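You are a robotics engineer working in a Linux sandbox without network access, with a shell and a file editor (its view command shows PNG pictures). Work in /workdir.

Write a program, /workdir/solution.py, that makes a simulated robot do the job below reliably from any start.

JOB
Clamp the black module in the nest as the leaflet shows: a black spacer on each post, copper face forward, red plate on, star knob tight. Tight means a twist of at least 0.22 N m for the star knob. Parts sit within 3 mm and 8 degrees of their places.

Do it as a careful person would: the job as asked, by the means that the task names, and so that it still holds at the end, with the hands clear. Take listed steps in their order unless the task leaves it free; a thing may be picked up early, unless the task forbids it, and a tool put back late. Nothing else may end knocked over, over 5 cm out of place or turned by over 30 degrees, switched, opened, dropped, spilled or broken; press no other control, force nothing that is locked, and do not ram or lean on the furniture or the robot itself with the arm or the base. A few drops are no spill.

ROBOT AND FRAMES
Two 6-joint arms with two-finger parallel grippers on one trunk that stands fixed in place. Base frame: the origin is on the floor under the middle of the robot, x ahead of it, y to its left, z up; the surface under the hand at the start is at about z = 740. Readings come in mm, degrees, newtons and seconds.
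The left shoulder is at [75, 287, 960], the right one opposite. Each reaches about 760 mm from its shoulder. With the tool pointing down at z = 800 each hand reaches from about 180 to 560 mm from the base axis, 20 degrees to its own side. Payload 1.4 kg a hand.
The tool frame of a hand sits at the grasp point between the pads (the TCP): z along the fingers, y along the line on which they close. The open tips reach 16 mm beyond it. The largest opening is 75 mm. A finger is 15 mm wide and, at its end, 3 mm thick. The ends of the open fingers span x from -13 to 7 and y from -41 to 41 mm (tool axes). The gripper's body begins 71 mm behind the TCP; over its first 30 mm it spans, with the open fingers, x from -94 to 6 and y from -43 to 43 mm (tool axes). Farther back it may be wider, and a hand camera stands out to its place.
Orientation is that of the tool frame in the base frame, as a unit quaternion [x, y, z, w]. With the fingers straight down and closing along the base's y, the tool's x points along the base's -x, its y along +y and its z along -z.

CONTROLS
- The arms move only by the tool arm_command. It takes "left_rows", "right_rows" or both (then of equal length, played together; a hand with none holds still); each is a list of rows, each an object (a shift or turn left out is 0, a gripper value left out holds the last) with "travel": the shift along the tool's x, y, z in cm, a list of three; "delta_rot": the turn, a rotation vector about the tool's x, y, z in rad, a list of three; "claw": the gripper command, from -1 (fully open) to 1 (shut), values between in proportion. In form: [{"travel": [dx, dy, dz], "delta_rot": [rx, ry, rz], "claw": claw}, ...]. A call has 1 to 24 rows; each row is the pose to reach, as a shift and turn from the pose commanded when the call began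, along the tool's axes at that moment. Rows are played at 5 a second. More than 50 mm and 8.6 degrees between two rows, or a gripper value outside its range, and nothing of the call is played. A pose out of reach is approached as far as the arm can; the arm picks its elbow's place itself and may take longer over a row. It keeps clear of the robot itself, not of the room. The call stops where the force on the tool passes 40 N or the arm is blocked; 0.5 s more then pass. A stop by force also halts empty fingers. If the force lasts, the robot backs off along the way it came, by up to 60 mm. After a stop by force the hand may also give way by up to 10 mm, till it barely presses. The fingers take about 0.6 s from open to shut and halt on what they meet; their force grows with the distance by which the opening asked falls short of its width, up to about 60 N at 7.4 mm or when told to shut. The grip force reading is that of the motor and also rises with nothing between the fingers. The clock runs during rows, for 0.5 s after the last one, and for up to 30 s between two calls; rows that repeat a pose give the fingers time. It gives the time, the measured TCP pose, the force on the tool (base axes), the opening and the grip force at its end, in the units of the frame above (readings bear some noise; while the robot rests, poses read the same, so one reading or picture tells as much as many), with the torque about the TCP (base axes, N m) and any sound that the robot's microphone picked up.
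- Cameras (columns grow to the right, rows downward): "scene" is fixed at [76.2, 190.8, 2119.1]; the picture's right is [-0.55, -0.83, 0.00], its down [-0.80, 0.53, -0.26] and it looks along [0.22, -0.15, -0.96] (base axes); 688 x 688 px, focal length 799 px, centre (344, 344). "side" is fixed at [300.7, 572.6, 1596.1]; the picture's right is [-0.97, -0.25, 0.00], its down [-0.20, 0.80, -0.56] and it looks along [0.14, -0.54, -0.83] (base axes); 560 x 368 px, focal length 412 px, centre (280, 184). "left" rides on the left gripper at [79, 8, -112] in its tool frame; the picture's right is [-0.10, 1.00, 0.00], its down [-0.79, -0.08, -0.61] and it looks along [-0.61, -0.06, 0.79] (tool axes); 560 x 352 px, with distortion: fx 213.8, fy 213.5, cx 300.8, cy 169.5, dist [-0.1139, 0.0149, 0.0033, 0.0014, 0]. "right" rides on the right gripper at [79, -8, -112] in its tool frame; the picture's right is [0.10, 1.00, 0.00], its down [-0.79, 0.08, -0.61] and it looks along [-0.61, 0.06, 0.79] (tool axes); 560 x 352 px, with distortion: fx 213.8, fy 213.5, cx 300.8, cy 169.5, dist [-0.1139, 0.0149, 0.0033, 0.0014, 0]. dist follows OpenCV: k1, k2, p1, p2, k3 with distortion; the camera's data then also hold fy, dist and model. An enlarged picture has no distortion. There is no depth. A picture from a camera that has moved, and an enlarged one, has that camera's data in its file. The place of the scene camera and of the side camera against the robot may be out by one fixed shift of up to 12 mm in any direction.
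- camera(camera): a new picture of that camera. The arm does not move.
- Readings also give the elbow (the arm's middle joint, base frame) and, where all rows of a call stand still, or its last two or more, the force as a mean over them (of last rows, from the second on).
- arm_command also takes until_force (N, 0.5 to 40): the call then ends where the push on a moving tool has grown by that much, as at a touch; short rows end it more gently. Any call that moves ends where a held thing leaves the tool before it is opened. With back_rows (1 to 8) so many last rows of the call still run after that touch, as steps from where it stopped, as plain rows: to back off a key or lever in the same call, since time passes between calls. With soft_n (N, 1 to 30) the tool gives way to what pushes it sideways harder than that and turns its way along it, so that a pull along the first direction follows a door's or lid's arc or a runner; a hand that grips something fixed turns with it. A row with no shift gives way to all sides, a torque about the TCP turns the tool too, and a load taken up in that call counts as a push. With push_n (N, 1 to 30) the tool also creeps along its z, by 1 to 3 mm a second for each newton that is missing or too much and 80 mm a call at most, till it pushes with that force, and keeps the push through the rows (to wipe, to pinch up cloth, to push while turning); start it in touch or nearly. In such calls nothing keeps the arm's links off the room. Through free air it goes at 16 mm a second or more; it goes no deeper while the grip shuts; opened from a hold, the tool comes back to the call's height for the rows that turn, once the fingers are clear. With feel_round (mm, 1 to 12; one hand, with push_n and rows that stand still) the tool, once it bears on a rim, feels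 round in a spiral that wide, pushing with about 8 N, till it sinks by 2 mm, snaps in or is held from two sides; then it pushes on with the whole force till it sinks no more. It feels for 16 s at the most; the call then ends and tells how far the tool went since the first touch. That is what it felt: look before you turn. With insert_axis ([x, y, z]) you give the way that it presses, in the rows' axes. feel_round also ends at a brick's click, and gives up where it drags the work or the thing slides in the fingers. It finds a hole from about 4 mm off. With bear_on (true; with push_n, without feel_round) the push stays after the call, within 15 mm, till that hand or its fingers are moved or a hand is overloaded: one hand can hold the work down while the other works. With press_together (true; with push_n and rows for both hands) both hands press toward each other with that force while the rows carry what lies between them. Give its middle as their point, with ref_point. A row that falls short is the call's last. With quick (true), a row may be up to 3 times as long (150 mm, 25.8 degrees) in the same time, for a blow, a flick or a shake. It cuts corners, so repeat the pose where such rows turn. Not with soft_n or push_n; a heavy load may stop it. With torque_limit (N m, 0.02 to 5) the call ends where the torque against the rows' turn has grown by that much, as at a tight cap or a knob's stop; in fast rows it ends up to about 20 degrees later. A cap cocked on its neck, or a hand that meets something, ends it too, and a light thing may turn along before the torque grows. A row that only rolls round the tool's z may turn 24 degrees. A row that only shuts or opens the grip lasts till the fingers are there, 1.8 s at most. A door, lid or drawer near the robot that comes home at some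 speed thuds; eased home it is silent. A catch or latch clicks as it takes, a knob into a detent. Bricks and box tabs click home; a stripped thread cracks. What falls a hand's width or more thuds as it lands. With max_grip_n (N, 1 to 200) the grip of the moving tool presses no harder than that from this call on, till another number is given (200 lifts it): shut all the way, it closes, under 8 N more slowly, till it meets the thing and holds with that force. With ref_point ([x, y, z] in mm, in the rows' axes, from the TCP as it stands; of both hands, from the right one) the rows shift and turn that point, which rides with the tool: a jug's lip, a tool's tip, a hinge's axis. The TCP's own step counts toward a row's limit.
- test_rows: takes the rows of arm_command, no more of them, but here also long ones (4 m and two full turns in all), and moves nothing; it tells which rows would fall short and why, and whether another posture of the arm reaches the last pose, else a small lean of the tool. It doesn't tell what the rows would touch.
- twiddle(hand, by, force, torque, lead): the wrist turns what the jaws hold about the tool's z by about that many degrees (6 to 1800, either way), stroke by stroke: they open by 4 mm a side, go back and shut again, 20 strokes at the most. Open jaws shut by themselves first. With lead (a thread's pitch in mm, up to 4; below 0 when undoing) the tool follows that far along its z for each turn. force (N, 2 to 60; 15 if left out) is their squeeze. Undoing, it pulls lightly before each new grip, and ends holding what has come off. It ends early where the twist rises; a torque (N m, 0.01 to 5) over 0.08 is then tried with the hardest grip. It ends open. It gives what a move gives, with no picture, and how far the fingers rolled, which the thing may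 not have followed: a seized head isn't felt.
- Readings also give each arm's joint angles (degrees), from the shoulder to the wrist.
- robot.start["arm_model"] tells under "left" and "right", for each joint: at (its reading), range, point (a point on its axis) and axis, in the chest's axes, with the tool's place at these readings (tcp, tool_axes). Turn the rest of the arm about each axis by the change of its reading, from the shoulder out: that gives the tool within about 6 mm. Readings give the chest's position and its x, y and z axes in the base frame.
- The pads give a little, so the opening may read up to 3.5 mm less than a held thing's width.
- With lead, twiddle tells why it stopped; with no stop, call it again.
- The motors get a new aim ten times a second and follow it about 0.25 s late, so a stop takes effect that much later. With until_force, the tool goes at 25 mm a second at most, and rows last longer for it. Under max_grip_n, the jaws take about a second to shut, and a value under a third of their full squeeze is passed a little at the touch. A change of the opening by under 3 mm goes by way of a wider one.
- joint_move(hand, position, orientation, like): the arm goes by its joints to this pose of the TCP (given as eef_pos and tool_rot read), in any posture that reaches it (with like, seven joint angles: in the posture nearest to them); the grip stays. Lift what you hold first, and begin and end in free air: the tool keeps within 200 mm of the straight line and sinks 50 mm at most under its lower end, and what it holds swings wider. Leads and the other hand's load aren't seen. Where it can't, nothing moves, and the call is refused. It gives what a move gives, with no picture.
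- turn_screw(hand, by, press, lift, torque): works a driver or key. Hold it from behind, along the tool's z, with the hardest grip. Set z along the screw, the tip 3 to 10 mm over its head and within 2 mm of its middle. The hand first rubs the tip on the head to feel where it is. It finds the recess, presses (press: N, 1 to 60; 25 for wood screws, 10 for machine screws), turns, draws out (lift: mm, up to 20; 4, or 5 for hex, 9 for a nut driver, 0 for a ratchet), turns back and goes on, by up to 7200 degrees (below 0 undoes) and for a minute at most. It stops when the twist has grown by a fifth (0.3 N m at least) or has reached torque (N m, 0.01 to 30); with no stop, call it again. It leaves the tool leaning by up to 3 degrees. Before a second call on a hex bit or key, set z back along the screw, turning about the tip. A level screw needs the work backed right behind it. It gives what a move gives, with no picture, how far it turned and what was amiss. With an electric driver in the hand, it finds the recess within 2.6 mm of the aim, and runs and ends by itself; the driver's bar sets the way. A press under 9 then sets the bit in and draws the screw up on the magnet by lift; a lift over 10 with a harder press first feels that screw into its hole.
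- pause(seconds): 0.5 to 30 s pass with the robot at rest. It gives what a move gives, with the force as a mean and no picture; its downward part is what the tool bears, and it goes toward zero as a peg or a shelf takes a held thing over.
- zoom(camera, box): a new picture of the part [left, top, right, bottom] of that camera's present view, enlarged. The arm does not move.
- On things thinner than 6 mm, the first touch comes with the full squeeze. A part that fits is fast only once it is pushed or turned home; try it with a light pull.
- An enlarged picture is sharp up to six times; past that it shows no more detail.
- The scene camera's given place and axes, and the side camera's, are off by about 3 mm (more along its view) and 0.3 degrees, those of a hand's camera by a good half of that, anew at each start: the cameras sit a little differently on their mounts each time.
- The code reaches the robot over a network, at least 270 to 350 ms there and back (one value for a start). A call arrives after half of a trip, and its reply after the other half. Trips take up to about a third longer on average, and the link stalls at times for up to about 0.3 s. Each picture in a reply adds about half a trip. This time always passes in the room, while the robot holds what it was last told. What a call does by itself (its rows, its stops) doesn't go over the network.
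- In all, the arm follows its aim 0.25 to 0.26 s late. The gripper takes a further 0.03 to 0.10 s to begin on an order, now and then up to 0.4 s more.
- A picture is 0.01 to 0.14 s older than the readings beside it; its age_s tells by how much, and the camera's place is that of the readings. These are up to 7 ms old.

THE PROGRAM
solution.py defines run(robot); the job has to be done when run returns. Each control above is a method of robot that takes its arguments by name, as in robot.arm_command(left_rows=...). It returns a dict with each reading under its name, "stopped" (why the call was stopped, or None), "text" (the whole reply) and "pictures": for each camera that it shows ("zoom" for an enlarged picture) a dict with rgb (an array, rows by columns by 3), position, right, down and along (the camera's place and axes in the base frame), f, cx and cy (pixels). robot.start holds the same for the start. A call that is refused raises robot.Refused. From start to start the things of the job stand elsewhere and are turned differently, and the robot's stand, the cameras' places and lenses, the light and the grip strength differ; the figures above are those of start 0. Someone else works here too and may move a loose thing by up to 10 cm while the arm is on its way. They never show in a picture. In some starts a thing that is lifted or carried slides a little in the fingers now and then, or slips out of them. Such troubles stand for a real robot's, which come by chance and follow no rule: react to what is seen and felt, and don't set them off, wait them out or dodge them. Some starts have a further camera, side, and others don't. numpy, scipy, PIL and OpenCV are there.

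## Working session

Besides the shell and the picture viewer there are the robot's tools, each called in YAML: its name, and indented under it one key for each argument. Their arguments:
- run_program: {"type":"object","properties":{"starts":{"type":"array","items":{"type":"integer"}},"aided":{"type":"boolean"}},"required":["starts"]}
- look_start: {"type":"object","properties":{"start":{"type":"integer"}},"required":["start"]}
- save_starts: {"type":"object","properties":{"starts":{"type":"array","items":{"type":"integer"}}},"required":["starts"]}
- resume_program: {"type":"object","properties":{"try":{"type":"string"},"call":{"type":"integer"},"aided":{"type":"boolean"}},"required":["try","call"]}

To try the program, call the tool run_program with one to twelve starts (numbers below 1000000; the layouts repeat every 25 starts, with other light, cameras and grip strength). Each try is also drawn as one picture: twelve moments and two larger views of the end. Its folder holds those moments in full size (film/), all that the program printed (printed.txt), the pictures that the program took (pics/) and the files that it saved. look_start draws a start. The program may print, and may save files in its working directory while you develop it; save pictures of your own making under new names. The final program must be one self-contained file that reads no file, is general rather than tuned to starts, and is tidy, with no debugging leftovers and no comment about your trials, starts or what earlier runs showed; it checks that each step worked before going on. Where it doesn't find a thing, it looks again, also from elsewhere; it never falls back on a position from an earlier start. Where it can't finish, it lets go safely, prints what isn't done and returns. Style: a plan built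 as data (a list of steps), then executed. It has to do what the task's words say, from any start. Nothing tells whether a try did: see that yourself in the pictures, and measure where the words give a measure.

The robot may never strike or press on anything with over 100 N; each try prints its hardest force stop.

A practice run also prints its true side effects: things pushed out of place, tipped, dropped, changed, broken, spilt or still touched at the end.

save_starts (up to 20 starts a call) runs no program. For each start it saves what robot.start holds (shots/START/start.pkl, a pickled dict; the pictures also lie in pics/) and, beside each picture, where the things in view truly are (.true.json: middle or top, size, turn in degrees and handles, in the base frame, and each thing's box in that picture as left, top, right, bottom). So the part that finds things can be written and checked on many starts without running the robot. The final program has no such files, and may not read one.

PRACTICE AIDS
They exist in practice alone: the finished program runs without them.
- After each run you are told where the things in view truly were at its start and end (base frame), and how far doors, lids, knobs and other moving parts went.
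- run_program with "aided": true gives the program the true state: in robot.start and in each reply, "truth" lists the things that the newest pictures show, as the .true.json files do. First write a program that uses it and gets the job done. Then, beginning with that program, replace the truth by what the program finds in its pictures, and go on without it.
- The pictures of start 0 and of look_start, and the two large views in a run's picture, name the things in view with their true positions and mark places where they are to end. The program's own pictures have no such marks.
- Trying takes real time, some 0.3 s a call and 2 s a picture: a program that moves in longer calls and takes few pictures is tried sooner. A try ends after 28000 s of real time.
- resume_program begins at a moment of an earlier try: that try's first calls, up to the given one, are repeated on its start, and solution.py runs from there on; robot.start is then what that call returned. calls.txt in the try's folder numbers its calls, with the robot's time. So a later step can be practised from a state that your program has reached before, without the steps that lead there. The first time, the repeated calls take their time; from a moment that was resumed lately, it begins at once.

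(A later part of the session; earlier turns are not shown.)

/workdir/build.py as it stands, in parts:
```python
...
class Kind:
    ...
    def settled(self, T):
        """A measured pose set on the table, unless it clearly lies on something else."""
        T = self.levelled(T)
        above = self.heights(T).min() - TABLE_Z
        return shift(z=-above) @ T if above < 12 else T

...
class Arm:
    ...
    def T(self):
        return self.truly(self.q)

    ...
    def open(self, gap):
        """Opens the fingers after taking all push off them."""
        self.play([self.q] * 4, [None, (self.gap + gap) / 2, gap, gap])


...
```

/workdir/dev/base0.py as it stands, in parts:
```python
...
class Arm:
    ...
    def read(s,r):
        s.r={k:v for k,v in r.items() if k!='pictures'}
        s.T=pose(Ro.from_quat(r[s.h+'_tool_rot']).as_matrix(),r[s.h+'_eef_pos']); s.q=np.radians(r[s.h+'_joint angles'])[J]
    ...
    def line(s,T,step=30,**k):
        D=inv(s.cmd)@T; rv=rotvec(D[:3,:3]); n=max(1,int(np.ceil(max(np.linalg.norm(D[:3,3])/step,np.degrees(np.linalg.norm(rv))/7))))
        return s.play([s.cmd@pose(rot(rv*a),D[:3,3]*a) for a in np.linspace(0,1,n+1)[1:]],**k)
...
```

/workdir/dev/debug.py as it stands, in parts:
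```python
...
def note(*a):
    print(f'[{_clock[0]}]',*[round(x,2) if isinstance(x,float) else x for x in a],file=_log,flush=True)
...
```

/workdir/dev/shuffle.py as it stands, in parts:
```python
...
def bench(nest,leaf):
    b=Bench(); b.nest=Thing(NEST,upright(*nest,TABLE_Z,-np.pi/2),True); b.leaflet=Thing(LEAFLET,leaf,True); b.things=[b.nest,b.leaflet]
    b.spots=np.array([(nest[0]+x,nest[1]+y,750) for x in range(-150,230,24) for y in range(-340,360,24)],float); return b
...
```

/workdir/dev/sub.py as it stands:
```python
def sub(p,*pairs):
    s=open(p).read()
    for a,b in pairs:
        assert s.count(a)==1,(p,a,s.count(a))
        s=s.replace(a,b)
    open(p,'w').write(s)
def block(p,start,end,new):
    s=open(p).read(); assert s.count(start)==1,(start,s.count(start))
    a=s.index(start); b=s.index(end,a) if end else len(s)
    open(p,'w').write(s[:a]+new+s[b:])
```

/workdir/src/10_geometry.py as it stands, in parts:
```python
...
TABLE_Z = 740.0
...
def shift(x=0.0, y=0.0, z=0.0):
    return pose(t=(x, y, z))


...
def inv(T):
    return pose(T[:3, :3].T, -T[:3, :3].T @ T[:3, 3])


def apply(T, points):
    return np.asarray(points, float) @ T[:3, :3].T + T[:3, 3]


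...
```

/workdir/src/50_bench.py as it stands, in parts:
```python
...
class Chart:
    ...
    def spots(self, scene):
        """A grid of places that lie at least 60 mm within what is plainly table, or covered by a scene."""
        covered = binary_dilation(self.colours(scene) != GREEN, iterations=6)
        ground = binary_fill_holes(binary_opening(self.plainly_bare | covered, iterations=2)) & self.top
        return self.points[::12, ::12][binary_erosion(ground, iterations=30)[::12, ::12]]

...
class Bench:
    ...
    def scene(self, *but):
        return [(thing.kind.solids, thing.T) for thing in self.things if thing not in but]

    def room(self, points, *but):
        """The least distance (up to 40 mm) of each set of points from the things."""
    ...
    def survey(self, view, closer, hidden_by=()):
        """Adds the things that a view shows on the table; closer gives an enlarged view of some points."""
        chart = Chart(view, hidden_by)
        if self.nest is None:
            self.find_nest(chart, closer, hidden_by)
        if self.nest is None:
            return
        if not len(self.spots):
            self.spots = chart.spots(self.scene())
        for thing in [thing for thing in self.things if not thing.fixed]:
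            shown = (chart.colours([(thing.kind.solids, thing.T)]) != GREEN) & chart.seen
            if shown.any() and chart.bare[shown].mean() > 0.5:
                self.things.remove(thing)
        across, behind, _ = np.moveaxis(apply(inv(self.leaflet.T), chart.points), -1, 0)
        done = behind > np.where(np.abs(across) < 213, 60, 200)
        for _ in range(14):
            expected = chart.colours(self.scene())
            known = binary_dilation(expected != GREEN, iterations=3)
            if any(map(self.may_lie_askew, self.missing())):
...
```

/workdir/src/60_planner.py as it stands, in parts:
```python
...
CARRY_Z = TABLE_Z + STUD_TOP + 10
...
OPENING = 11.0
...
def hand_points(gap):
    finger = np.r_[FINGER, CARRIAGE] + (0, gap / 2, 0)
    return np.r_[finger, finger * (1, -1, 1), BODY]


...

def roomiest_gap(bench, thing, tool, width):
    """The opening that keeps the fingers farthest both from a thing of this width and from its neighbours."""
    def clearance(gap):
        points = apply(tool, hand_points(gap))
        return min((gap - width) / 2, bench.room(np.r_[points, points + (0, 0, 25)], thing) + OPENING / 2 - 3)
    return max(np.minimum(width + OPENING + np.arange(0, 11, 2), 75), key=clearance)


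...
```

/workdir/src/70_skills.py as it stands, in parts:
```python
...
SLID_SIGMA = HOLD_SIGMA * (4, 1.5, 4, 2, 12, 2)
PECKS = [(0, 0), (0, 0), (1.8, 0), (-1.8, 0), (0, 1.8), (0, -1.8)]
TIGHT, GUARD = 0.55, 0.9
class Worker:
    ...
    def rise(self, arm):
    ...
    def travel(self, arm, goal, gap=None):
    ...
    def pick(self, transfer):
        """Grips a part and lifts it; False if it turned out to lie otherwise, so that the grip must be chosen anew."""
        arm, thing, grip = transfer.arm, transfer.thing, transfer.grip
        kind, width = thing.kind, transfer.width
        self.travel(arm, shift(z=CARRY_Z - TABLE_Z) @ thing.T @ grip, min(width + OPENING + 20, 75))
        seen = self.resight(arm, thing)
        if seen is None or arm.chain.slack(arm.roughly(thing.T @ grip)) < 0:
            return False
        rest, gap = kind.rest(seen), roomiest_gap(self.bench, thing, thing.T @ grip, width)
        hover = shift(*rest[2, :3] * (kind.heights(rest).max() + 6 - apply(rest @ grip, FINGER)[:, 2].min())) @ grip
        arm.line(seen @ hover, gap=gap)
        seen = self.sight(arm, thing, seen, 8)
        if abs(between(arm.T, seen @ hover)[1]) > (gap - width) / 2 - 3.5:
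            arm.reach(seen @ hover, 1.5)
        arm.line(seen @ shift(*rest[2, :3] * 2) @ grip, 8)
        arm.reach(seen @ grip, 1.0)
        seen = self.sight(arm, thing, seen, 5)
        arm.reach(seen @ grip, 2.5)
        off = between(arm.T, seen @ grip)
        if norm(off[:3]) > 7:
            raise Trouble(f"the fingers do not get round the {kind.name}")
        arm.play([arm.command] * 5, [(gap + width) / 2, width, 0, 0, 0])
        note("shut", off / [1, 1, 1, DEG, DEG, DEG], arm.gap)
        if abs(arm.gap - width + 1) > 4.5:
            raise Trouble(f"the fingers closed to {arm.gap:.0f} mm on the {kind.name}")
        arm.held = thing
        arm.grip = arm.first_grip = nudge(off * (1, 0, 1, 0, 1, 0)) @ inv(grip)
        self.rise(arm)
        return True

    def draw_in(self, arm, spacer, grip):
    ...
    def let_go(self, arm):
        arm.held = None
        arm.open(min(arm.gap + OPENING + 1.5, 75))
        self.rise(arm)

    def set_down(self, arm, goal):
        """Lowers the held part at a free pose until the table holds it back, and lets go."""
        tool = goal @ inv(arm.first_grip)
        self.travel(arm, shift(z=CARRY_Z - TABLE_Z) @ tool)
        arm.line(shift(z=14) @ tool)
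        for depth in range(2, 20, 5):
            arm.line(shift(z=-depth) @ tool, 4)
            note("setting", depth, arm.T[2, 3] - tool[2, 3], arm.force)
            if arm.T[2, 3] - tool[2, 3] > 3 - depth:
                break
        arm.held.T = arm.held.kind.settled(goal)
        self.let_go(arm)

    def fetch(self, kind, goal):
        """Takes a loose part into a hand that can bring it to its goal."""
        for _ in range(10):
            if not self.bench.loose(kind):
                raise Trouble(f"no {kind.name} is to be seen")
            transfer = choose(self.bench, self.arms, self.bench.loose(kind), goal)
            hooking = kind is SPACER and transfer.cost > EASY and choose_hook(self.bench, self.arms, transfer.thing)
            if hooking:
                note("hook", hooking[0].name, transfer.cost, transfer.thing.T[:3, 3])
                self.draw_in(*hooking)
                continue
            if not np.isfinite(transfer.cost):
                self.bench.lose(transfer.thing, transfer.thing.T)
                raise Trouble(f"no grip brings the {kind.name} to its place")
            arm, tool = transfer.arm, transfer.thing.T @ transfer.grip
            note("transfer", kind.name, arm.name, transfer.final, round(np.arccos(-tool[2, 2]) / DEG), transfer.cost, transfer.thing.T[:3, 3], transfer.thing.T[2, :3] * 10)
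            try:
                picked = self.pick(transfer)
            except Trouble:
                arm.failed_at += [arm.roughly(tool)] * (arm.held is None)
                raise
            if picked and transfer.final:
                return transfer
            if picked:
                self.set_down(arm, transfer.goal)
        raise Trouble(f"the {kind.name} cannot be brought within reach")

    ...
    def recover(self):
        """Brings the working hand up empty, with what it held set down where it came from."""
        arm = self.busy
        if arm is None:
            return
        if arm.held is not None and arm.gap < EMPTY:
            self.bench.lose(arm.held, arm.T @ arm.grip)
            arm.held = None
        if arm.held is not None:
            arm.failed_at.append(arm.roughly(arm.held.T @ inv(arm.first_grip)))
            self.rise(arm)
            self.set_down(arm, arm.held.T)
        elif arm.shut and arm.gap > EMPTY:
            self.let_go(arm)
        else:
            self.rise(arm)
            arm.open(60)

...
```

View /tmp/m.png

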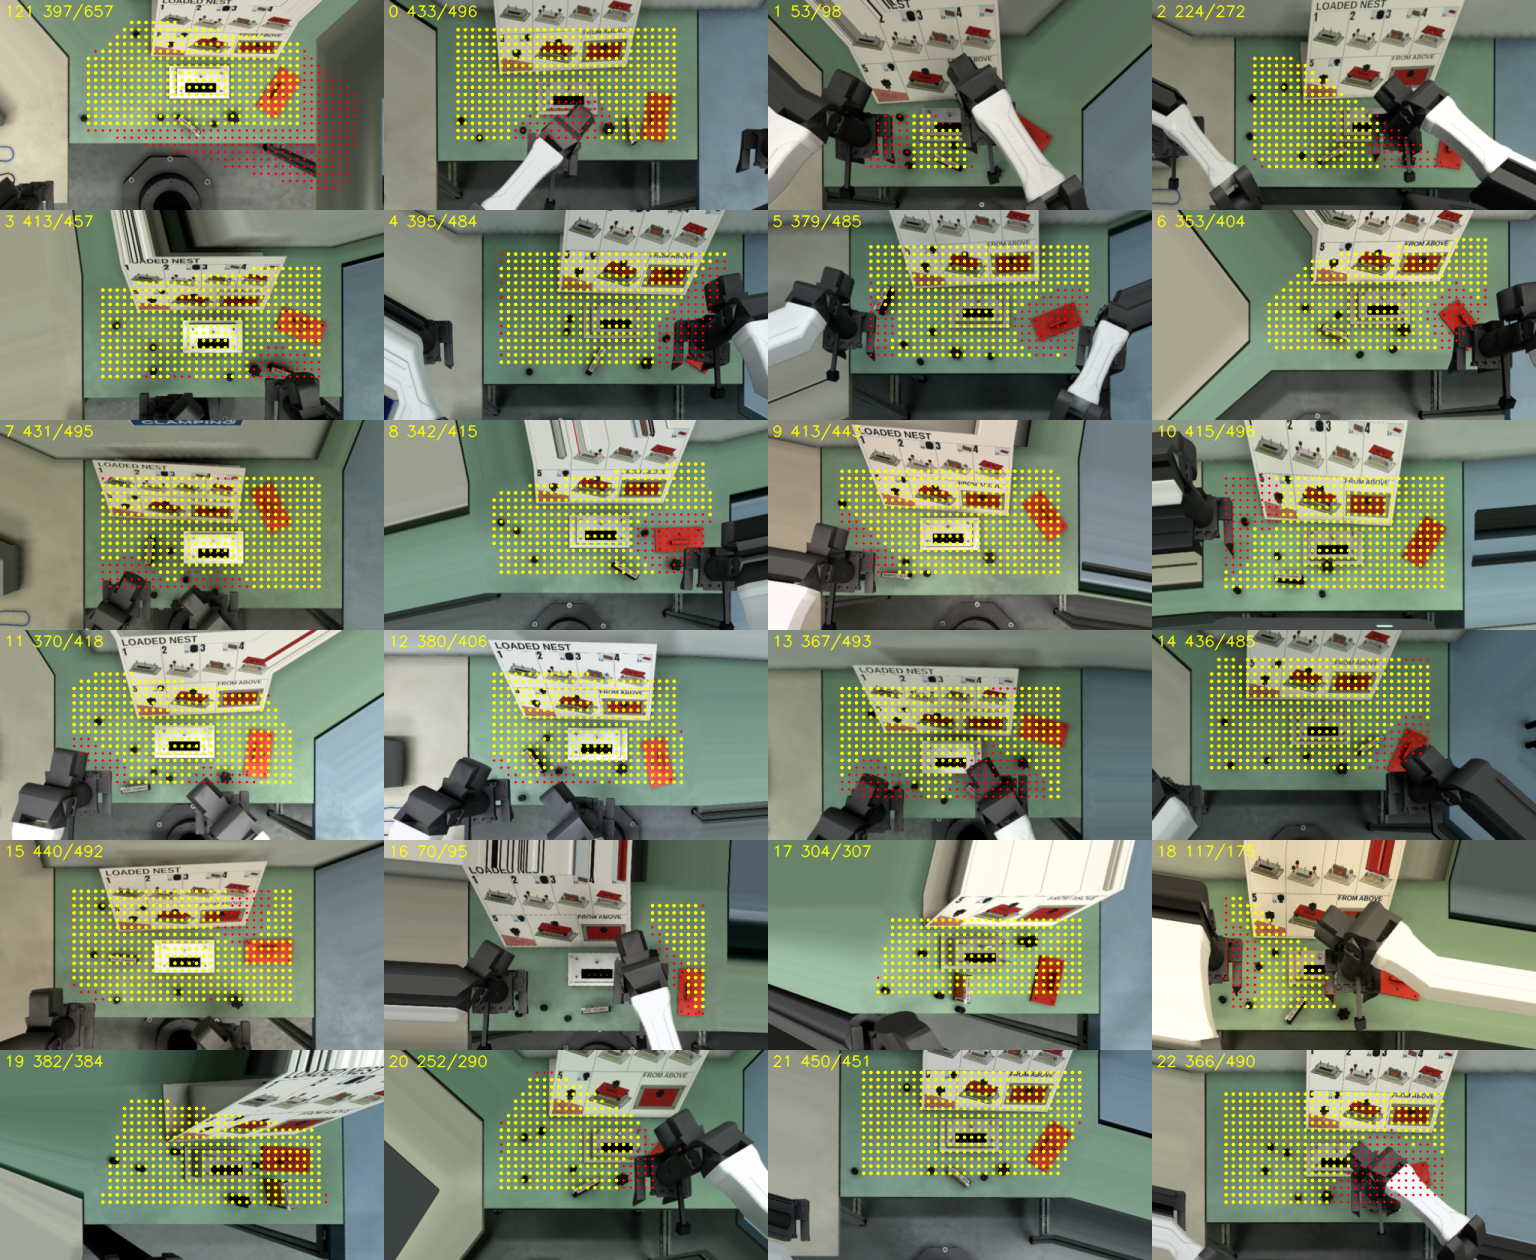

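```bash
cd /workdir; export OMP_NUM_THREADS=1; cat > /tmp/e2.py <<'E'
exec(open('/workdir/dev/sub.py').read())
block('/workdir/src/70_skills.py','    def set_down(self, arm, goal):','    def fetch(self','''    def lower(self, arm, goal):
        """Lowers the held part at a free pose; tells whether the table holds it back there."""
        tool = goal @ inv(arm.first_grip)
        self.rise(arm)
        self.travel(arm, shift(z=CARRY_Z - TABLE_Z) @ tool)
        arm.line(shift(z=14) @ tool)
        for depth in range(2, 20, 5):
            arm.line(shift(z=-depth) @ tool, 4)
            note("setting", depth, arm.T[2, 3] - tool[2, 3], arm.force)
            if arm.T[2, 3] - tool[2, 3] > 3 - depth:
                return True
        return False

    def set_down(self, arm, goal):
        """Leaves the held part at a free pose, or where it came from if nothing bears it there."""
        if self.lower(arm, goal):
            arm.held.T = arm.held.kind.settled(goal)
        else:
            self.bench.spots = self.bench.spots[np.hypot(*(self.bench.spots - goal[:3, 3]).T[:2]) > 80]
            self.lower(arm, arm.held.T)
        self.let_go(arm)

''')
sub('/workdir/src/70_skills.py',
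("""            self.rise(arm)
            self.set_down(arm, arm.held.T)
""","""            self.set_down(arm, arm.held.T)
"""),
("""        self.travel(arm, shift(z=CARRY_Z - TABLE_Z) @ thing.T @ grip, min(width + OPENING + 20, 75))
""","""        above = shift(z=CARRY_Z - TABLE_Z) @ thing.T @ grip
        self.travel(arm, above, widest_gap(self.bench, above, width))
"""))
sub('/workdir/src/60_planner.py',
('''def roomiest_gap(''','''def widest_gap(bench, tool, width):
    """An opening that leaves a good view of a thing of this width below, as far as the hand has room for it."""
    gaps = np.minimum(width + OPENING + np.arange(20, -1, -4), 75)
    return max(gaps, key=lambda gap: min(bench.room(apply(tool, hand_points(gap))), 8))


def roomiest_gap('''))
E
python3 /tmp/e2.py; grep -n "TROUBLE\|transfer\|hook" runs/045_start40/log.txt | head -12 | cut -c1-170; echo; awk '/STEP 7/{f=1} /STEP 8/{f=0} f' runs/045_start65/log.txt | grep -v " fit \|STATE" | cut -c1-100 | head -60
```

```text
17:[40] transfer spacer left True 20 17.39 [379.7  47.1 740. ] [ 0.  0. 10.]
41:[67] transfer spacer left True 27 19.48 [352.6 254.5 740. ] [ 0.  0. 10.]
66:[91] transfer spacer left True 10 15.88 [505.4 331.5 740. ] [ 0.  0. 10.]
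93:[115] transfer spacer left True 33 23.91 [666.5 306.  740. ] [ 0.  0. 10.]
94:[115] TROUBLE put a spacer on post 4 no free way for the arm
97:[116] transfer spacer left True 38 25.01 [666.5 306.  740. ] [ 0.  0. 10.]
98:[116] TROUBLE put a spacer on post 4 no free way for the arm
101:[118] hook left 32.92 [666.5 306.  740. ]
109:[127] transfer spacer left True 20 17.44 [593.4 309.9 740. ] [ 0.  0. 10.]
135:[152] transfer module left True 10 20.08 [490.9 226.2 740. ] [ 0.  0. 10.]
161:[180] transfer plate right True 20 20.86 [ 515.9 -254.7  740. ] [ 0.  0. 10.]
186:[211] transfer knob left True 20 11.08 [ 348.8 -145.   740. ] [ 0.  0. 10.]

[220] STEP 7 set the star knob on the stud
[220] transfer knob left True 20 11.09 [ 359.4 -144.5  740. ] [ 0.  0. 10.]
[225] sight [(0.96, 44, 0.99)]
[227] sight [(0.94, 88, 1.0)]
[231] sight [(0.92, 95, 1.0)]
[232] shut [-0.3  0.4 -1.7  0.   0.  -0.1] 35.2
[239] above [-1.4 -1.2 14.8] [0. 0.]
[241] trimmed [ 0.3  0.5 16.5]
[242] down [1.  0.5 9.3] [ 5.6 -3.5  6.1]
[243] wiggled [1.4 0.5 8.9] [-4.2  3.8  3.5]
[244] seen [0.8 1.4 8.6] [-4.2  3.8  3.5]
[250] above [-0.3 -0.3 16.6] [-0.5 -0.2]
[250] trimmed [ 0.1 -0.1 16.6]
[251] down [0.2 0.8 9.6] [ 5.5 -4.2  5.2]
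[252] wiggled [0.6 0.7 9.2] [-5.5  2.2  2.2]
[253] seen [0.4 0.9 8.7] [-5.5  2.2  2.2]
[259] above [-1.9 -1.3 14.3] [ 1.2 -0.6]
[261] trimmed [ 0.2 -0.2 16.4]
[262] down [2.1 0.4 9.8] [ 4.1 -2.4  5.1]
[263] wiggled [2.5 0.9 9.6] [-3.2  2.   4.1]
[264] seen [2.5 1.2 9.4] [-3.2  2.   4.1]
[269] above [-0.2 -1.1 17.6] [-2.5 -0.8]
[270] trimmed [ 0.4 -0.6 17.7]
[271] down [-1.4 -0.7  8.4] [-2.9  2.4  3.1]
[272] wiggled [-1.2 -0.   8.3] [-8.2  3.1  1.8]
[273] seen [-1.2  0.3  8. ] [-8.2  3.1  1.8]
[278] above [ 0.2  1.1 16.5] [-0.9  1.3]
[280] trimmed [-0.5  0.2 17.4]
[281] down [1.  2.  9.5] [-0.7  1.   4.6]
[282] wiggled [1.3 2.4 9.6] [-0.4  1.4  2.8]
[283] seen [1.4 2.4 9.2] [-0.4  1.4  2.8]
[289] above [-0.8 -3.2 16.1] [-1.4 -2.4]
[292] trimmed [-0.2  0.3 15.6]
[293] down [-0.5 -0.3  8.4] [ 3.5 -2.3  5.1]
[294] wiggled [ 0.4 -0.6  7.9] [-1.5  1.1  3.8]
[295] seen [-0.2  0.2  7.7] [-1.5  1.1  3.8]
[296] TROUBLE set the star knob on the stud the knob does not go down onto its place
[299] setting 2 -1.83 [ 1.3 -2.1  2.1]
[300] setting 7 -2.54 [ 2.5 -2.2  6. ]
[302] STEP 7 set the star knob on the stud
[302] transfer knob left True 27 12.73 [ 360.5 -146.8  740. ] [ 0.  0. 10.]
[304] sight [(0.96, 45, 0.99)]
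[306] sight [(0.99, 84, 1.0)]
[310] sight [(0.99, 111, 1.0)]
[312] shut [-0.9 -0.1 -1.2  0.1 -0.  -0.2] 35.7
[319] above [-1.6  0.3 15.3] [0. 0.]
[322] trimmed [ 0.2  0.4 17.2]
[323] down [0.8 1.3 8.2] [ 3.  -2.   5.2]
[324] wiggled [3.2 3.1 8.5] [-3.6  1.6  3.2]
[325] seen [2.4 3.2 8. ] [-3.6  1.6  3.2]
[331] above [-3.  -1.3 15.2] [-0.4 -0.7]
[333] trimmed [ 0.6  0.2 16.8]
[334] down [0.6 1.3 9.1] [ 2.6 -1.7  4.4]
[335] wiggled [2.1 3.6 8.7] [-2.5  1.4  2.9]
[336] seen [2.3 3.7 8.1] [-2.5  1.4  2.9]
[341] above [-0.6  0.2 17.6] [ 1.1 -1.3]
[344] trimmed [ 0.1  0.8 18.9]
[345] down [ 2.6 -0.2  8.8] [ 0.9 -1.8  3.7]
[346] wiggled [3.6 2.3 8.7] [-3.2  1.2  2.6]
[347] seen [3.7 2.8 8.4] [-3.2  1.2  2.6]
```

```bash
cd /workdir; ls runs | sed 's/_start.*//' | sort | uniq -c | tail -22 | tr '\n' ' '; cat > /tmp/t3.py <<'E'
import glob,re,numpy as np,collections
np.set_printoptions(suppress=True,precision=1,linewidth=170)
num=lambda s:[float(x) for x in re.findall(r'-?\d+\.?\d*',s)]
res=collections.defaultdict(list)
for f in sorted(glob.glob('/workdir/runs/0[2-4]*/log.txt')):
    run=f.split('/')[3]
    if int(run[:3])<24: continue
    cur=None
    for l in open(f):
        b=l.split('] ',1)[-1].strip()
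        if b.startswith('transfer'):
            p=b.split(); cur=dict(kind=p[1],arm=p[2],lean=p[4],pecks=[],run=run) if p[3]=='True' else None
            if cur: res[p[1]].append(cur)
        elif cur is not None:
            if b.startswith('above'): cur['pecks'].append([])
            elif b.startswith(('down','wiggled','seen')) and cur['pecks']: cur['pecks'][-1].append((b[0],num(b)[:3]))
for k,v in res.items():
    v=[c for c in v if c['pecks']]
    print(k,len(v),sorted(collections.Counter(len(c['pecks']) for c in v).items()))
for c in res['knob']:
    if len(c['pecks'])>1 : print(c['run'],c['arm'],c['lean'],[np.array(p[0][1][:2]).tolist() for p in c['pecks'] if p],'end',c['pecks'][-1][-2:] )
for arm in ('left','right'):
    E=np.array([c['pecks'][-1][-2][1] for c in res['knob'] if c['arm']==arm and c['pecks'] and len(c['pecks'][-1])>1 and c['pecks'][-1][-1][1][2]<3.5]); print(arm,len(E),E.mean(0),E.std(0))
    E=np.array([c['pecks'][0][0][1] for c in res['knob'] if c['arm']==arm and c['pecks'] and c['pecks'][0]]); print(' first',len(E),E.mean(0),E.std(0))
E
python3 /tmp/t3.py
```

```text
      1 023       1 024       6 025       8 026       8 027       1 028      12 029       4 030       6 031       6 032       4 033       3 034       2 035       2 036      10 037       1 039       3 040       1 041       1 042       1 043       2 044       7 045 module 46 [(1, 44), (2, 2)]
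spacer 237 [(1, 214), (2, 19), (3, 2), (5, 2)]
plate 42 [(1, 36), (2, 6)]
knob 42 [(1, 28), (2, 4), (3, 4), (4, 1), (5, 1), (6, 4)]
026_start80 right 27 [[-0.6, 1.7], [-0.1, 0.0], [2.2, -0.8]] end [('d', [1.5, -0.9, 0.3]), ('s', [1.4, -0.5, -0.0])]
026_start81 right 27 [[0.1, 0.5], [-0.4, 0.4], [2.8, -0.3]] end [('d', [0.2, -1.4, 0.8]), ('s', [0.3, -0.8, 0.6])]
027_start75 left 33 [[0.0, 0.8], [0.4, -0.9]] end [('d', [-0.0, -0.8, -0.4]), ('s', [-0.3, -0.4, -0.3])]
027_start78 right 10 [[-1.3, -0.0], [0.4, 0.4], [1.6, 0.4], [-2.0, 0.4], [0.8, 1.8], [0.3, -1.6]] end [('d', [-0.4, -0.3, 0.6]), ('s', [0.6, -0.2, 0.2])]
027_start89 left 27 [[-0.1, -0.1], [0.4, 0.1]] end [('d', [-0.1, -0.1, 0.6]), ('s', [-0.5, -0.1, -0.2])]
029_start105 right 27 [[-0.9, 0.8], [1.2, 0.1]] end [('d', [0.4, -0.9, 0.4]), ('s', [0.7, -0.5, 0.4])]
029_start106 right 20 [[-1.1, 3.8], [0.4, 0.1], [2.0, 0.9]] end [('d', [1.4, 0.4, -0.2]), ('s', [2.3, 1.0, -0.6])]
029_start113 right 20 [[-0.1, 0.2], [-0.5, 1.1], [1.5, -0.6], [-0.5, -0.6]] end [('d', [-0.5, 0.1, 0.0]), ('s', [-0.5, -0.1, -0.5])]
030_start114 left 27 [[0.1, -0.1], [1.8, 1.0], [0.0, 0.1]] end [('d', [1.2, 0.1, 0.5]), ('s', [1.3, -0.2, 0.3])]
034_start159 left 27 [[-0.1, 0.4], [-0.0, -0.8]] end [('d', [0.6, -1.4, -0.4]), ('s', [0.8, -0.8, -0.3])]
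035_start139 left 27 [[2.2, 0.7], [-0.1, 0.7], [-0.1, -0.0], [-2.4, 1.3], [-1.9, 3.1]] end [('d', [1.3, 2.2, -1.4]), ('s', [0.2, 2.2, -1.4])]
044_start21 right 38 [[-2.3, 1.0], [-1.4, 2.5], [2.8, -0.5], [-2.4, 1.8], [0.8, 1.7], [0.9, -2.1]] end [('d', [1.1, -2.5, -1.4]), ('s', [0.8, -1.7, -1.4])]
045_start65 left 20 [[1.0, 0.5], [0.2, 0.8], [2.1, 0.4], [-1.4, -0.7], [1.0, 2.0], [-0.5, -0.3]] end [('w', [0.4, -0.6, 7.9]), ('s', [-0.2, 0.2, 7.7])]
045_start65 left 27 [[0.8, 1.3], [0.6, 1.3], [2.6, -0.2], [-2.1, 0.8], [-0.3, 1.7], [0.1, -1.7]] end [('d', [0.1, -0.8, 1.1]), ('s', [-0.1, 0.0, 0.3])]
left 16 [ 0.7 -0.2 -0. ] [0.6 0.8 0.8]
 first 17 [0.2 0.  6.5] [0.7 0.7 2.1]
right 25 [ 0.2 -0.4 -0.2] [0.7 0.8 0.7]
 first 25 [-0.2  0.1  5.7] [0.8 1.  2.9]
```

```bash
cd /workdir; export OMP_NUM_THREADS=1; cat > /tmp/e3.py <<'E'
exec(open('/workdir/dev/sub.py').read())
sub('/workdir/src/70_skills.py',("PECKS = [(0, 0), (0, 0), (1.8, 0), (-1.8, 0), (0, 1.8), (0, -1.8)]","PECKS = [(0, 0), (0, 0), (0, -1.7), (1.5, -0.8), (-1.5, -0.8), (1.5, 0.8), (-1.5, 0.8), (0, 1.7)]"))
sub('/workdir/src/50_bench.py',("""            self.spots = chart.spots(self.scene())
""","""            self.spots = chart.spots(self.scene())
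            note("spots", len(self.spots), self.spots.min(0, initial=1e4), self.spots.max(0, initial=-1e4))
"""))
E
python3 /tmp/e3.py; cp -r src /tmp/src_046; cat dev/final.py dev/mk.py dev/stat.py; python3 dev/mk.py dev/debug.py; python3 -c "import ast;ast.parse(open('solution.py').read())"
```

```text
"""builds the clean solution.py: src without the logging lines"""
import glob,re
s=''.join(open(f).read() for f in sorted(glob.glob('/workdir/src/*.py')))
s=re.sub(r'(?m)^ *note(_step)?\(.*\n','',s)
s=re.sub(r'\n+(# -{20,} .*)\n+',r'\n\n\n\1\n\n',s) if False else re.sub(r'\n+(# -{20,} )',r'\n\n\n\1',s)
compile(s,'solution.py','exec'); open('/workdir/solution.py','w').write(s); print(len(s.splitlines()),'lines')
"""usage: mk.py [extra dev files or state.b64...]  -> solution.py = src + extras"""
import glob,sys
s=''.join(open(f).read() for f in sorted(glob.glob('/workdir/src/*.py')))
for f in sys.argv[1:]: s+='\n\n'+(f'STATE={open(f).read()!r}' if f.endswith('.b64') else open(f).read())
compile(s,'solution.py','exec'); open('/workdir/solution.py','w').write(s); print(len(s.splitlines()),'lines')
import sys,glob,re,collections,numpy as np
np.set_printoptions(suppress=True,precision=2,linewidth=170)
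S=collections.defaultdict(list)
num=lambda s:[float(x) for x in re.findall(r'-?\d+\.?\d*(?:e-?\d+)?',s)]
for f in sorted(sum([glob.glob(f'/workdir/runs/{p}*/log.txt') for p in sys.argv[1:]],[])):
    kind='-'; ev=[]
    for l in open(f):
        p=l.split()
        if len(p)<2 or not l.startswith('['): continue
        rest=l.split(None,2)[2] if len(p)>2 else ''
        if p[1]=='transfer': kind=p[2]
        elif p[1]=='fit' and p[3] in('sight_held','sight_nest','calibrate'): S[p[3],kind].append(num(rest)[1:3])
        elif p[1]=='sight':
            v=np.array(num(rest)).reshape(-1,3); v=v[np.argsort(-v[:,0]*v[:,2]**4)]; S['sight',kind].append(v[0])
            if len(v)>1: S['flipratio',kind].append([v[1,0]*v[1,2]**4/max(v[0,0]*v[0,2]**4,1e-9)])
        elif p[1]=='confirm': v=num(rest); S['confirm',kind].append([np.linalg.norm(v[:3])]+v[3:])
        elif p[1] in('trimmed','seen'): v=num(rest); S[p[1],kind].append([np.hypot(*v[:2]),v[2]])
        elif p[1]=='shut': v=num(rest); S['shut',kind].append(v[:3]+v[6:])
        if p[1] in('wiggled','STOPPED','SOUND','TROUBLE'): ev.append(p[0]+p[1][:4]+':'+kind)
    print(f.split('/')[-2],' '.join(ev)[:300])
for k in sorted(S):
    v=np.array(S[k]); print(*k,len(v),'min',v.min(0),'med',np.median(v,0),'max',v.max(0))
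1826 lines
```

run_program:
  starts: [121,40,65,200,201,202,203,204]

```text
start 121: the program ran to its end; ended at 909 s after 417 calls; force stops 0; side effects: none; picture: runs/047_start121/film.png
truly, at the start (base frame, mm): sample module middle [462.0, 16.0, 761.0], turned -128.0 degrees; clamp plate middle [568.0, -289.0, 750.0], turned 147.0 degrees; nest spacer middle [463.0, -72.0, 748.0], turned -168.0 degrees; nest spacer middle [484.0, 104.0, 748.0], turned -14.0 degrees; nest spacer middle [482.0, 359.0, 748.0], turned -147.0 degrees; nest spacer middle [761.0, 186.0, 748.0], turned -46.0 degrees; star knob middle [486.0, -133.0, 757.0], turned 116.0 degrees; electronic load middle [533.0, 720.0, 799.0], turned -90.0 degrees
truly, at the end (base frame, mm): sample module middle [585.0, -23.0, 771.0], turned -90.0 degrees; clamp plate middle [603.0, -23.0, 802.0], turned -90.0 degrees; nest spacer middle [632.0, -88.0, 784.0], turned -179.0 degrees; nest spacer middle [574.0, 42.0, 784.0], turned -16.0 degrees; nest spacer middle [632.0, 42.0, 784.0], turned 173.0 degrees; star knob middle [621.0, -23.0, 815.0], turned 81.0 degrees
Trouble (put the red plate on): the plate has slid in the fingers
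The module is clamped and the knob is tight.

start 40: the program ran to its end; ended at 254 s after 133 calls; force stops 0; side effects: none; picture: runs/047_start40/film.png
truly, at the start (base frame, mm): sample module middle [493.0, 224.0, 761.0], turned 85.0 degrees; clamp plate middle [518.0, -253.0, 750.0], turned 90.0 degrees; nest spacer middle [357.0, 251.0, 748.0], turned -148.0 degrees; nest spacer middle [507.0, 327.0, 748.0], turned -49.0 degrees; nest spacer middle [666.0, 301.0, 748.0], turned 97.0 degrees; nest spacer middle [384.0, 46.0, 748.0], turned 36.0 degrees; star knob middle [353.0, -144.0, 757.0], turned -54.0 degrees
truly, at the end (base frame, mm): sample module middle [493.0, 224.0, 761.0], turned 85.0 degrees; clamp plate middle [518.0, -253.0, 750.0], turned 90.0 degrees; nest spacer middle [532.0, -38.0, 784.0], turned -166.0 degrees; nest spacer middle [474.0, 92.0, 784.0], turned -87.0 degrees; nest spacer middle [577.0, 315.0, 748.0], turned 99.0 degrees; nest spacer middle [532.0, 92.0, 784.0], turned 46.0 degrees; star knob middle [353.0, -144.0, 757.0], turned -54.0 degrees; nest leaflet middle [691.0, 35.0, 873.0], turned -87.0 degrees; long sleeve middle [513.0, -675.0, 773.0], turned -90.0 degrees
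Trouble (put a spacer on post 4): the spacer is not where it was seen
While searching: no free way for the arm
While searching: no free way for the arm
While searching: no free way for the arm
While searching: no free way for the arm
While searching: no free way for the arm
While searching: no free way for the arm
Trouble (put a spacer on post 4): no spacer is to be seen
While searching: no free way for the arm
While searching: no free way for the arm
While searching: no free way for the arm
While searching: no free way for the arm
While searching: no free way for the arm
While searching: no free way for the arm
Trouble (put a spacer on post 4): no spacer is to be seen
While searching: no free way for the arm
While searching: no free way for the arm
While searching: no free way for the arm
While searching: no free way for the arm
While searching: no free way for the arm
While searching: no free way for the arm
Trouble (put a spacer on post 4): no spacer is to be seen
While searching: no free way for the arm
While searching: no free way for the arm
While searching: no free way for the arm
While searching: no free way for the arm
While searching: no free way for the arm
While searching: no free way for the arm
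Trouble (put a spacer on post 4): no spacer is to be seen
While searching: no free way for the arm
While searching: no free way for the arm
While searching: no free way for the arm
While searching: no free way for the arm
While searching: no free way for the arm
While searching: no free way for the arm
Trouble (put a spacer on post 4): no spacer is to be seen
Trouble (take the hands clear): no free way for the arm
Not done: put a spacer on post 4; put the module in its pocket, copper face forward; put the red plate on; set the star knob on the stud; tighten the star knob; check the plate and take the hands clear

start 65: the program ran to its end; ended at 811 s after 362 calls; force stops 0; side effects: none; picture: runs/047_start65/film.png
truly, at the start (base frame, mm): sample module middle [492.0, 224.0, 761.0], turned 85.0 degrees; clamp plate middle [518.0, -253.0, 750.0], turned 90.0 degrees; nest spacer middle [357.0, 251.0, 748.0], turned -148.0 degrees; nest spacer middle [507.0, 327.0, 748.0], turned -49.0 degrees; nest spacer middle [666.0, 302.0, 748.0], turned 97.0 degrees; nest spacer middle [384.0, 46.0, 748.0], turned 36.0 degrees; star knob middle [353.0, -143.0, 757.0], turned -54.0 degrees; long sleeve middle [448.0, -675.0, 773.0], turned -90.0 degrees; long sleeve middle [513.0, -675.0, 773.0], turned -90.0 degrees
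truly, at the end (base frame, mm): sample module middle [485.0, 27.0, 771.0], turned -90.0 degrees; clamp plate middle [504.0, 28.0, 802.0], turned -90.0 degrees; nest spacer middle [474.0, 92.0, 784.0], turned -165.0 degrees; nest spacer middle [532.0, -38.0, 784.0], turned -74.0 degrees; nest spacer middle [474.0, -38.0, 784.0], turned 49.0 degrees; nest spacer middle [532.0, 93.0, 784.0], turned 49.0 degrees; star knob middle [521.0, 27.0, 815.0], turned -101.0 degrees; long sleeve middle [448.0, -675.0, 773.0], turned -90.0 degrees; electronic load middle [433.0, 770.0, 799.0], turned -90.0 degrees; long sleeve middle [513.0, -675.0, 773.0], turned -90.0 degrees
Trouble (put the red plate on): the plate has slid in the fingers
The module is clamped and the knob is tight.

start 200: the program ran to its end; ended at 792 s after 347 calls; force stops 0; side effects: none; picture: runs/047_start200/film.png
truly, at the start (base frame, mm): sample module middle [440.0, -178.0, 761.0], turned -173.0 degrees; clamp plate middle [491.0, -267.0, 750.0], turned 170.0 degrees; nest spacer middle [478.0, 379.0, 748.0], turned 25.0 degrees; nest spacer middle [421.0, 319.0, 748.0], turned 32.0 degrees; nest spacer middle [454.0, 30.0, 748.0], turned 23.0 degrees; nest spacer middle [446.0, 175.0, 748.0], turned -136.0 degrees; star knob middle [445.0, -104.0, 757.0], turned -23.0 degrees; long sleeve middle [498.0, -675.0, 773.0], turned -90.0 degrees; long sleeve middle [563.0, -675.0, 773.0], turned -90.0 degrees
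truly, at the end (base frame, mm): sample module middle [535.0, 27.0, 771.0], turned -90.0 degrees; clamp plate middle [553.0, 27.0, 802.0], turned -89.0 degrees; nest spacer middle [524.0, 92.0, 784.0], turned -1.0 degrees; nest spacer middle [524.0, -38.0, 784.0], turned -9.0 degrees; nest spacer middle [582.0, 92.0, 784.0], turned 39.0 degrees; nest spacer middle [582.0, -38.0, 784.0], turned -157.0 degrees; star knob middle [571.0, 27.0, 815.0], turned -116.0 degrees; long sleeve middle [498.0, -675.0, 773.0], turned -90.0 degrees
The module is clamped and the knob is tight.

start 201: the program ran to its end; ended at 792 s after 364 calls; force stops 0; side effects: none; picture: runs/047_start201/film.png
truly, at the start (base frame, mm): sample module middle [322.0, 36.0, 761.0], turned 67.0 degrees; clamp plate middle [422.0, -220.0, 750.0], turned -124.0 degrees; nest spacer middle [359.0, 176.0, 748.0], turned 74.0 degrees; nest spacer middle [476.0, 199.0, 748.0], turned -172.0 degrees; nest spacer middle [382.0, 21.0, 748.0], turned 86.0 degrees; nest spacer middle [318.0, 170.0, 748.0], turned 6.0 degrees; star knob middle [292.0, -120.0, 757.0], turned -14.0 degrees; nest leaflet middle [631.0, 72.0, 873.0], turned -86.0 degrees
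truly, at the end (base frame, mm): sample module middle [435.0, 27.0, 771.0], turned -90.0 degrees; clamp plate middle [454.0, 28.0, 802.0], turned -90.0 degrees; nest spacer middle [482.0, 92.0, 784.0], turned 51.0 degrees; nest spacer middle [424.0, 92.0, 784.0], turned -132.0 degrees; nest spacer middle [424.0, -37.0, 784.0], turned 50.0 degrees; nest spacer middle [482.0, -38.0, 784.0], turned -32.0 degrees; star knob middle [471.0, 27.0, 815.0], turned -41.0 degrees; electronic load middle [383.0, 770.0, 799.0], turned -90.0 degrees
The module is clamped and the knob is tight.

start 202: the program ran to its end; ended at 778 s after 357 calls; force stops 0; side effects: none; picture: runs/047_start202/film.png
truly, at the start (base frame, mm): sample module middle [345.0, 41.0, 761.0], turned -64.0 degrees; clamp plate middle [390.0, -362.0, 750.0], turned 172.0 degrees; nest spacer middle [539.0, 304.0, 748.0], turned 141.0 degrees; nest spacer middle [413.0, 312.0, 748.0], turned 64.0 degrees; nest spacer middle [577.0, 197.0, 748.0], turned -168.0 degrees; nest spacer middle [350.0, 137.0, 748.0], turned 156.0 degrees; star knob middle [328.0, -213.0, 757.0], turned 170.0 degrees; nest leaflet middle [643.0, -71.0, 873.0], turned -87.0 degrees
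truly, at the end (base frame, mm): sample module middle [436.0, -73.0, 771.0], turned -90.0 degrees; clamp plate middle [453.0, -72.0, 802.0], turned -90.0 degrees; nest spacer middle [482.0, -138.0, 784.0], turned 94.0 degrees; nest spacer middle [424.0, -7.0, 784.0], turned 24.0 degrees; nest spacer middle [424.0, -138.0, 784.0], turned 144.0 degrees; nest spacer middle [482.0, -8.0, 784.0], turned 150.0 degrees; star knob middle [471.0, -73.0, 815.0], turned 108.0 degrees; electronic load middle [383.0, 670.0, 799.0], turned -90.0 degrees; long sleeve middle [398.0, -775.0, 773.0], turned -90.0 degrees
The module is clamped and the knob is tight.

start 203: the program ran to its end; ended at 815 s after 360 calls; force stops 0; side effects: none; picture: runs/047_start203/film.png
truly, at the start (base frame, mm): sample module middle [339.0, -299.0, 761.0], turned -109.0 degrees; clamp plate middle [485.0, -368.0, 750.0], turned 69.0 degrees; nest spacer middle [317.0, -129.0, 748.0], turned -82.0 degrees; nest spacer middle [417.0, 126.0, 748.0], turned 121.0 degrees; nest spacer middle [489.0, 247.0, 748.0], turned 35.0 degrees; nest spacer middle [338.0, 124.0, 748.0], turned 149.0 degrees; star knob middle [343.0, -210.0, 757.0], turned -21.0 degrees; electronic load middle [383.0, 670.0, 799.0], turned -90.0 degrees; nest leaflet middle [636.0, -32.0, 873.0], turned -90.0 degrees
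truly, at the end (base frame, mm): sample module middle [435.0, -74.0, 771.0], turned -90.0 degrees; clamp plate middle [452.0, -73.0, 802.0], turned -90.0 degrees; nest spacer middle [482.0, -8.0, 784.0], turned -83.0 degrees; nest spacer middle [424.0, -8.0, 784.0], turned 101.0 degrees; nest spacer middle [424.0, -138.0, 784.0], turned -4.0 degrees; nest spacer middle [482.0, -138.0, 784.0], turned 90.0 degrees; star knob middle [471.0, -73.0, 815.0], turned -88.0 degrees; electronic load middle [383.0, 670.0, 799.0], turned -90.0 degrees; long sleeve middle [398.0, -775.0, 773.0], turned -90.0 degrees
Trouble (put a spacer on post 2): the spacer is not where it was seen
The module is clamped and the knob is tight.

start 204: the program ran to its end; ended at 678 s after 316 calls; force stops 0; side effects: none; picture: runs/047_start204/film.png
truly, at the start (base frame, mm): sample module middle [367.0, -59.0, 761.0], turned -29.0 degrees; clamp plate middle [418.0, -438.0, 750.0], turned 146.0 degrees; nest spacer middle [469.0, 32.0, 748.0], turned 170.0 degrees; nest spacer middle [337.0, 156.0, 748.0], turned -6.0 degrees; nest spacer middle [447.0, -297.0, 748.0], turned 179.0 degrees; nest spacer middle [512.0, 22.0, 748.0], turned 76.0 degrees; star knob middle [361.0, -228.0, 757.0], turned -92.0 degrees; electronic load middle [433.0, 620.0, 799.0], turned -90.0 degrees; nest leaflet middle [693.0, -153.0, 873.0], turned -92.0 degrees
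truly, at the end (base frame, mm): sample module middle [485.0, -124.0, 771.0], turned -90.0 degrees; clamp plate middle [502.0, -123.0, 802.0], turned -90.0 degrees; nest spacer middle [474.0, -58.0, 784.0], turned -177.0 degrees; nest spacer middle [532.0, -188.0, 784.0], turned -51.0 degrees; nest spacer middle [532.0, -58.0, 784.0], turned -153.0 degrees; nest spacer middle [474.0, -188.0, 784.0], turned 60.0 degrees; star knob middle [521.0, -123.0, 815.0], turned 174.0 degrees; electronic load middle [433.0, 620.0, 799.0], turned -90.0 degrees
The module is clamped and the knob is tight.
```

```bash
cd /workdir; awk '/STEP 4/{f=1} f' runs/047_start40/log.txt | head -30 | cut -c1-170; ls runs/047_start40 | tr '\n' ' ' | cut -c1-1200; tail -22 runs/047_start40/calls.txt | cut -c1-160
```

```text
[121] STEP 4 put a spacer on post 4
[121] STATE 4
[121] transfer spacer left True 38 25.46 [666.5 306.  740. ] [ 0.  0. 10.]
[123]  fit 43 sight 1.0 42 [-1.5  1.4 -1.5 -0.   0.  -0. ]
[123] sight [(1.0, 42, 0.98)]
[125]  fit 44 sight 0.0 0 [0. 0. 0. 0. 0. 0.]
[125]  fit 45 sight 0.0 0 [0. 0. 0. 0. 0. 0.]
[125] sight [(0.0, 0, 0.0)]
[125] TROUBLE put a spacer on post 4 the spacer is not where it was seen
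[127] STEP 4 put a spacer on post 4
[127] STATE 4
[127] TROUBLE put a spacer on post 4 no spacer is to be seen
[129] STEP 4 put a spacer on post 4
[129] STATE 4
[129] TROUBLE put a spacer on post 4 no spacer is to be seen
[130] STEP 4 put a spacer on post 4
[130] STATE 4
[130] TROUBLE put a spacer on post 4 no spacer is to be seen
[131] STEP 4 put a spacer on post 4
[131] STATE 4
[131] TROUBLE put a spacer on post 4 no spacer is to be seen
[132] STEP 4 put a spacer on post 4
[132] STATE 4
[132] TROUBLE put a spacer on post 4 no spacer is to be seen
[133] TROUBLE take the hands clear no free way for the arm
calls.txt f001.jpg f001.pkl f002.jpg f002.pkl f003.jpg f003.pkl f004.jpg f004.pkl f005.jpg f005.pkl f006.jpg f006.pkl f007.jpg f007.pkl f008.jpg f008.pkl f009.jpg f009.pkl f010.jpg f010.pkl f011.jpg f011.pkl f012.jpg f012.pkl f013.jpg f013.pkl f014.jpg f014.pkl f015.jpg f015.pkl f016.jpg f016.pkl f017.jpg f017.pkl f018.jpg f018.pkl f019.jpg f019.pkl f020.jpg f020.pkl f021.jpg f021.pkl f022.jpg f022.pkl f023.jpg f023.pkl f024.jpg f024.pkl f025.jpg f025.pkl f026.jpg f026.pkl f027.jpg f027.pkl f028.jpg f028.pkl f029.jpg f029.pkl f030.jpg f030.pkl f031.jpg f031.pkl f032.jpg f032.pkl f033.jpg f033.pkl f034.jpg f034.pkl f035.jpg f035.pkl f036.jpg f036.pkl f037.jpg f037.pkl f038.jpg f038.pkl f039.jpg f039.pkl f040.jpg f040.pkl f041.jpg f041.pkl f042.jpg f042.pkl f043.jpg f043.pkl f044.jpg f044.pkl f045.jpg f045.pkl film film.png log.txt pics printed.txt solution.py state0.b64 state121.b64 state127.b64 state129.b64 state130.b64 state131.b64 state132.b64 state40.b64 state68.b64 state96.b64 
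112 217.9 s arm_command
113 220.5 s arm_command
114 222.4 s arm_command
115 224.1 s arm_command
116 225.8 s arm_command
117 227.0 s arm_command
118 227.4 s zoom
119 229.7 s arm_command
120 231.4 s arm_command
121 231.8 s zoom
122 237.2 s arm_command
123 237.5 s zoom
124 239.8 s arm_command
125 240.2 s zoom
126 242.2 s arm_command
127 244.2 s arm_command
128 245.4 s arm_command
129 247.0 s arm_command
130 248.8 s arm_command
131 250.5 s arm_command
132 252.3 s arm_command
133 254.1 s arm_command
```

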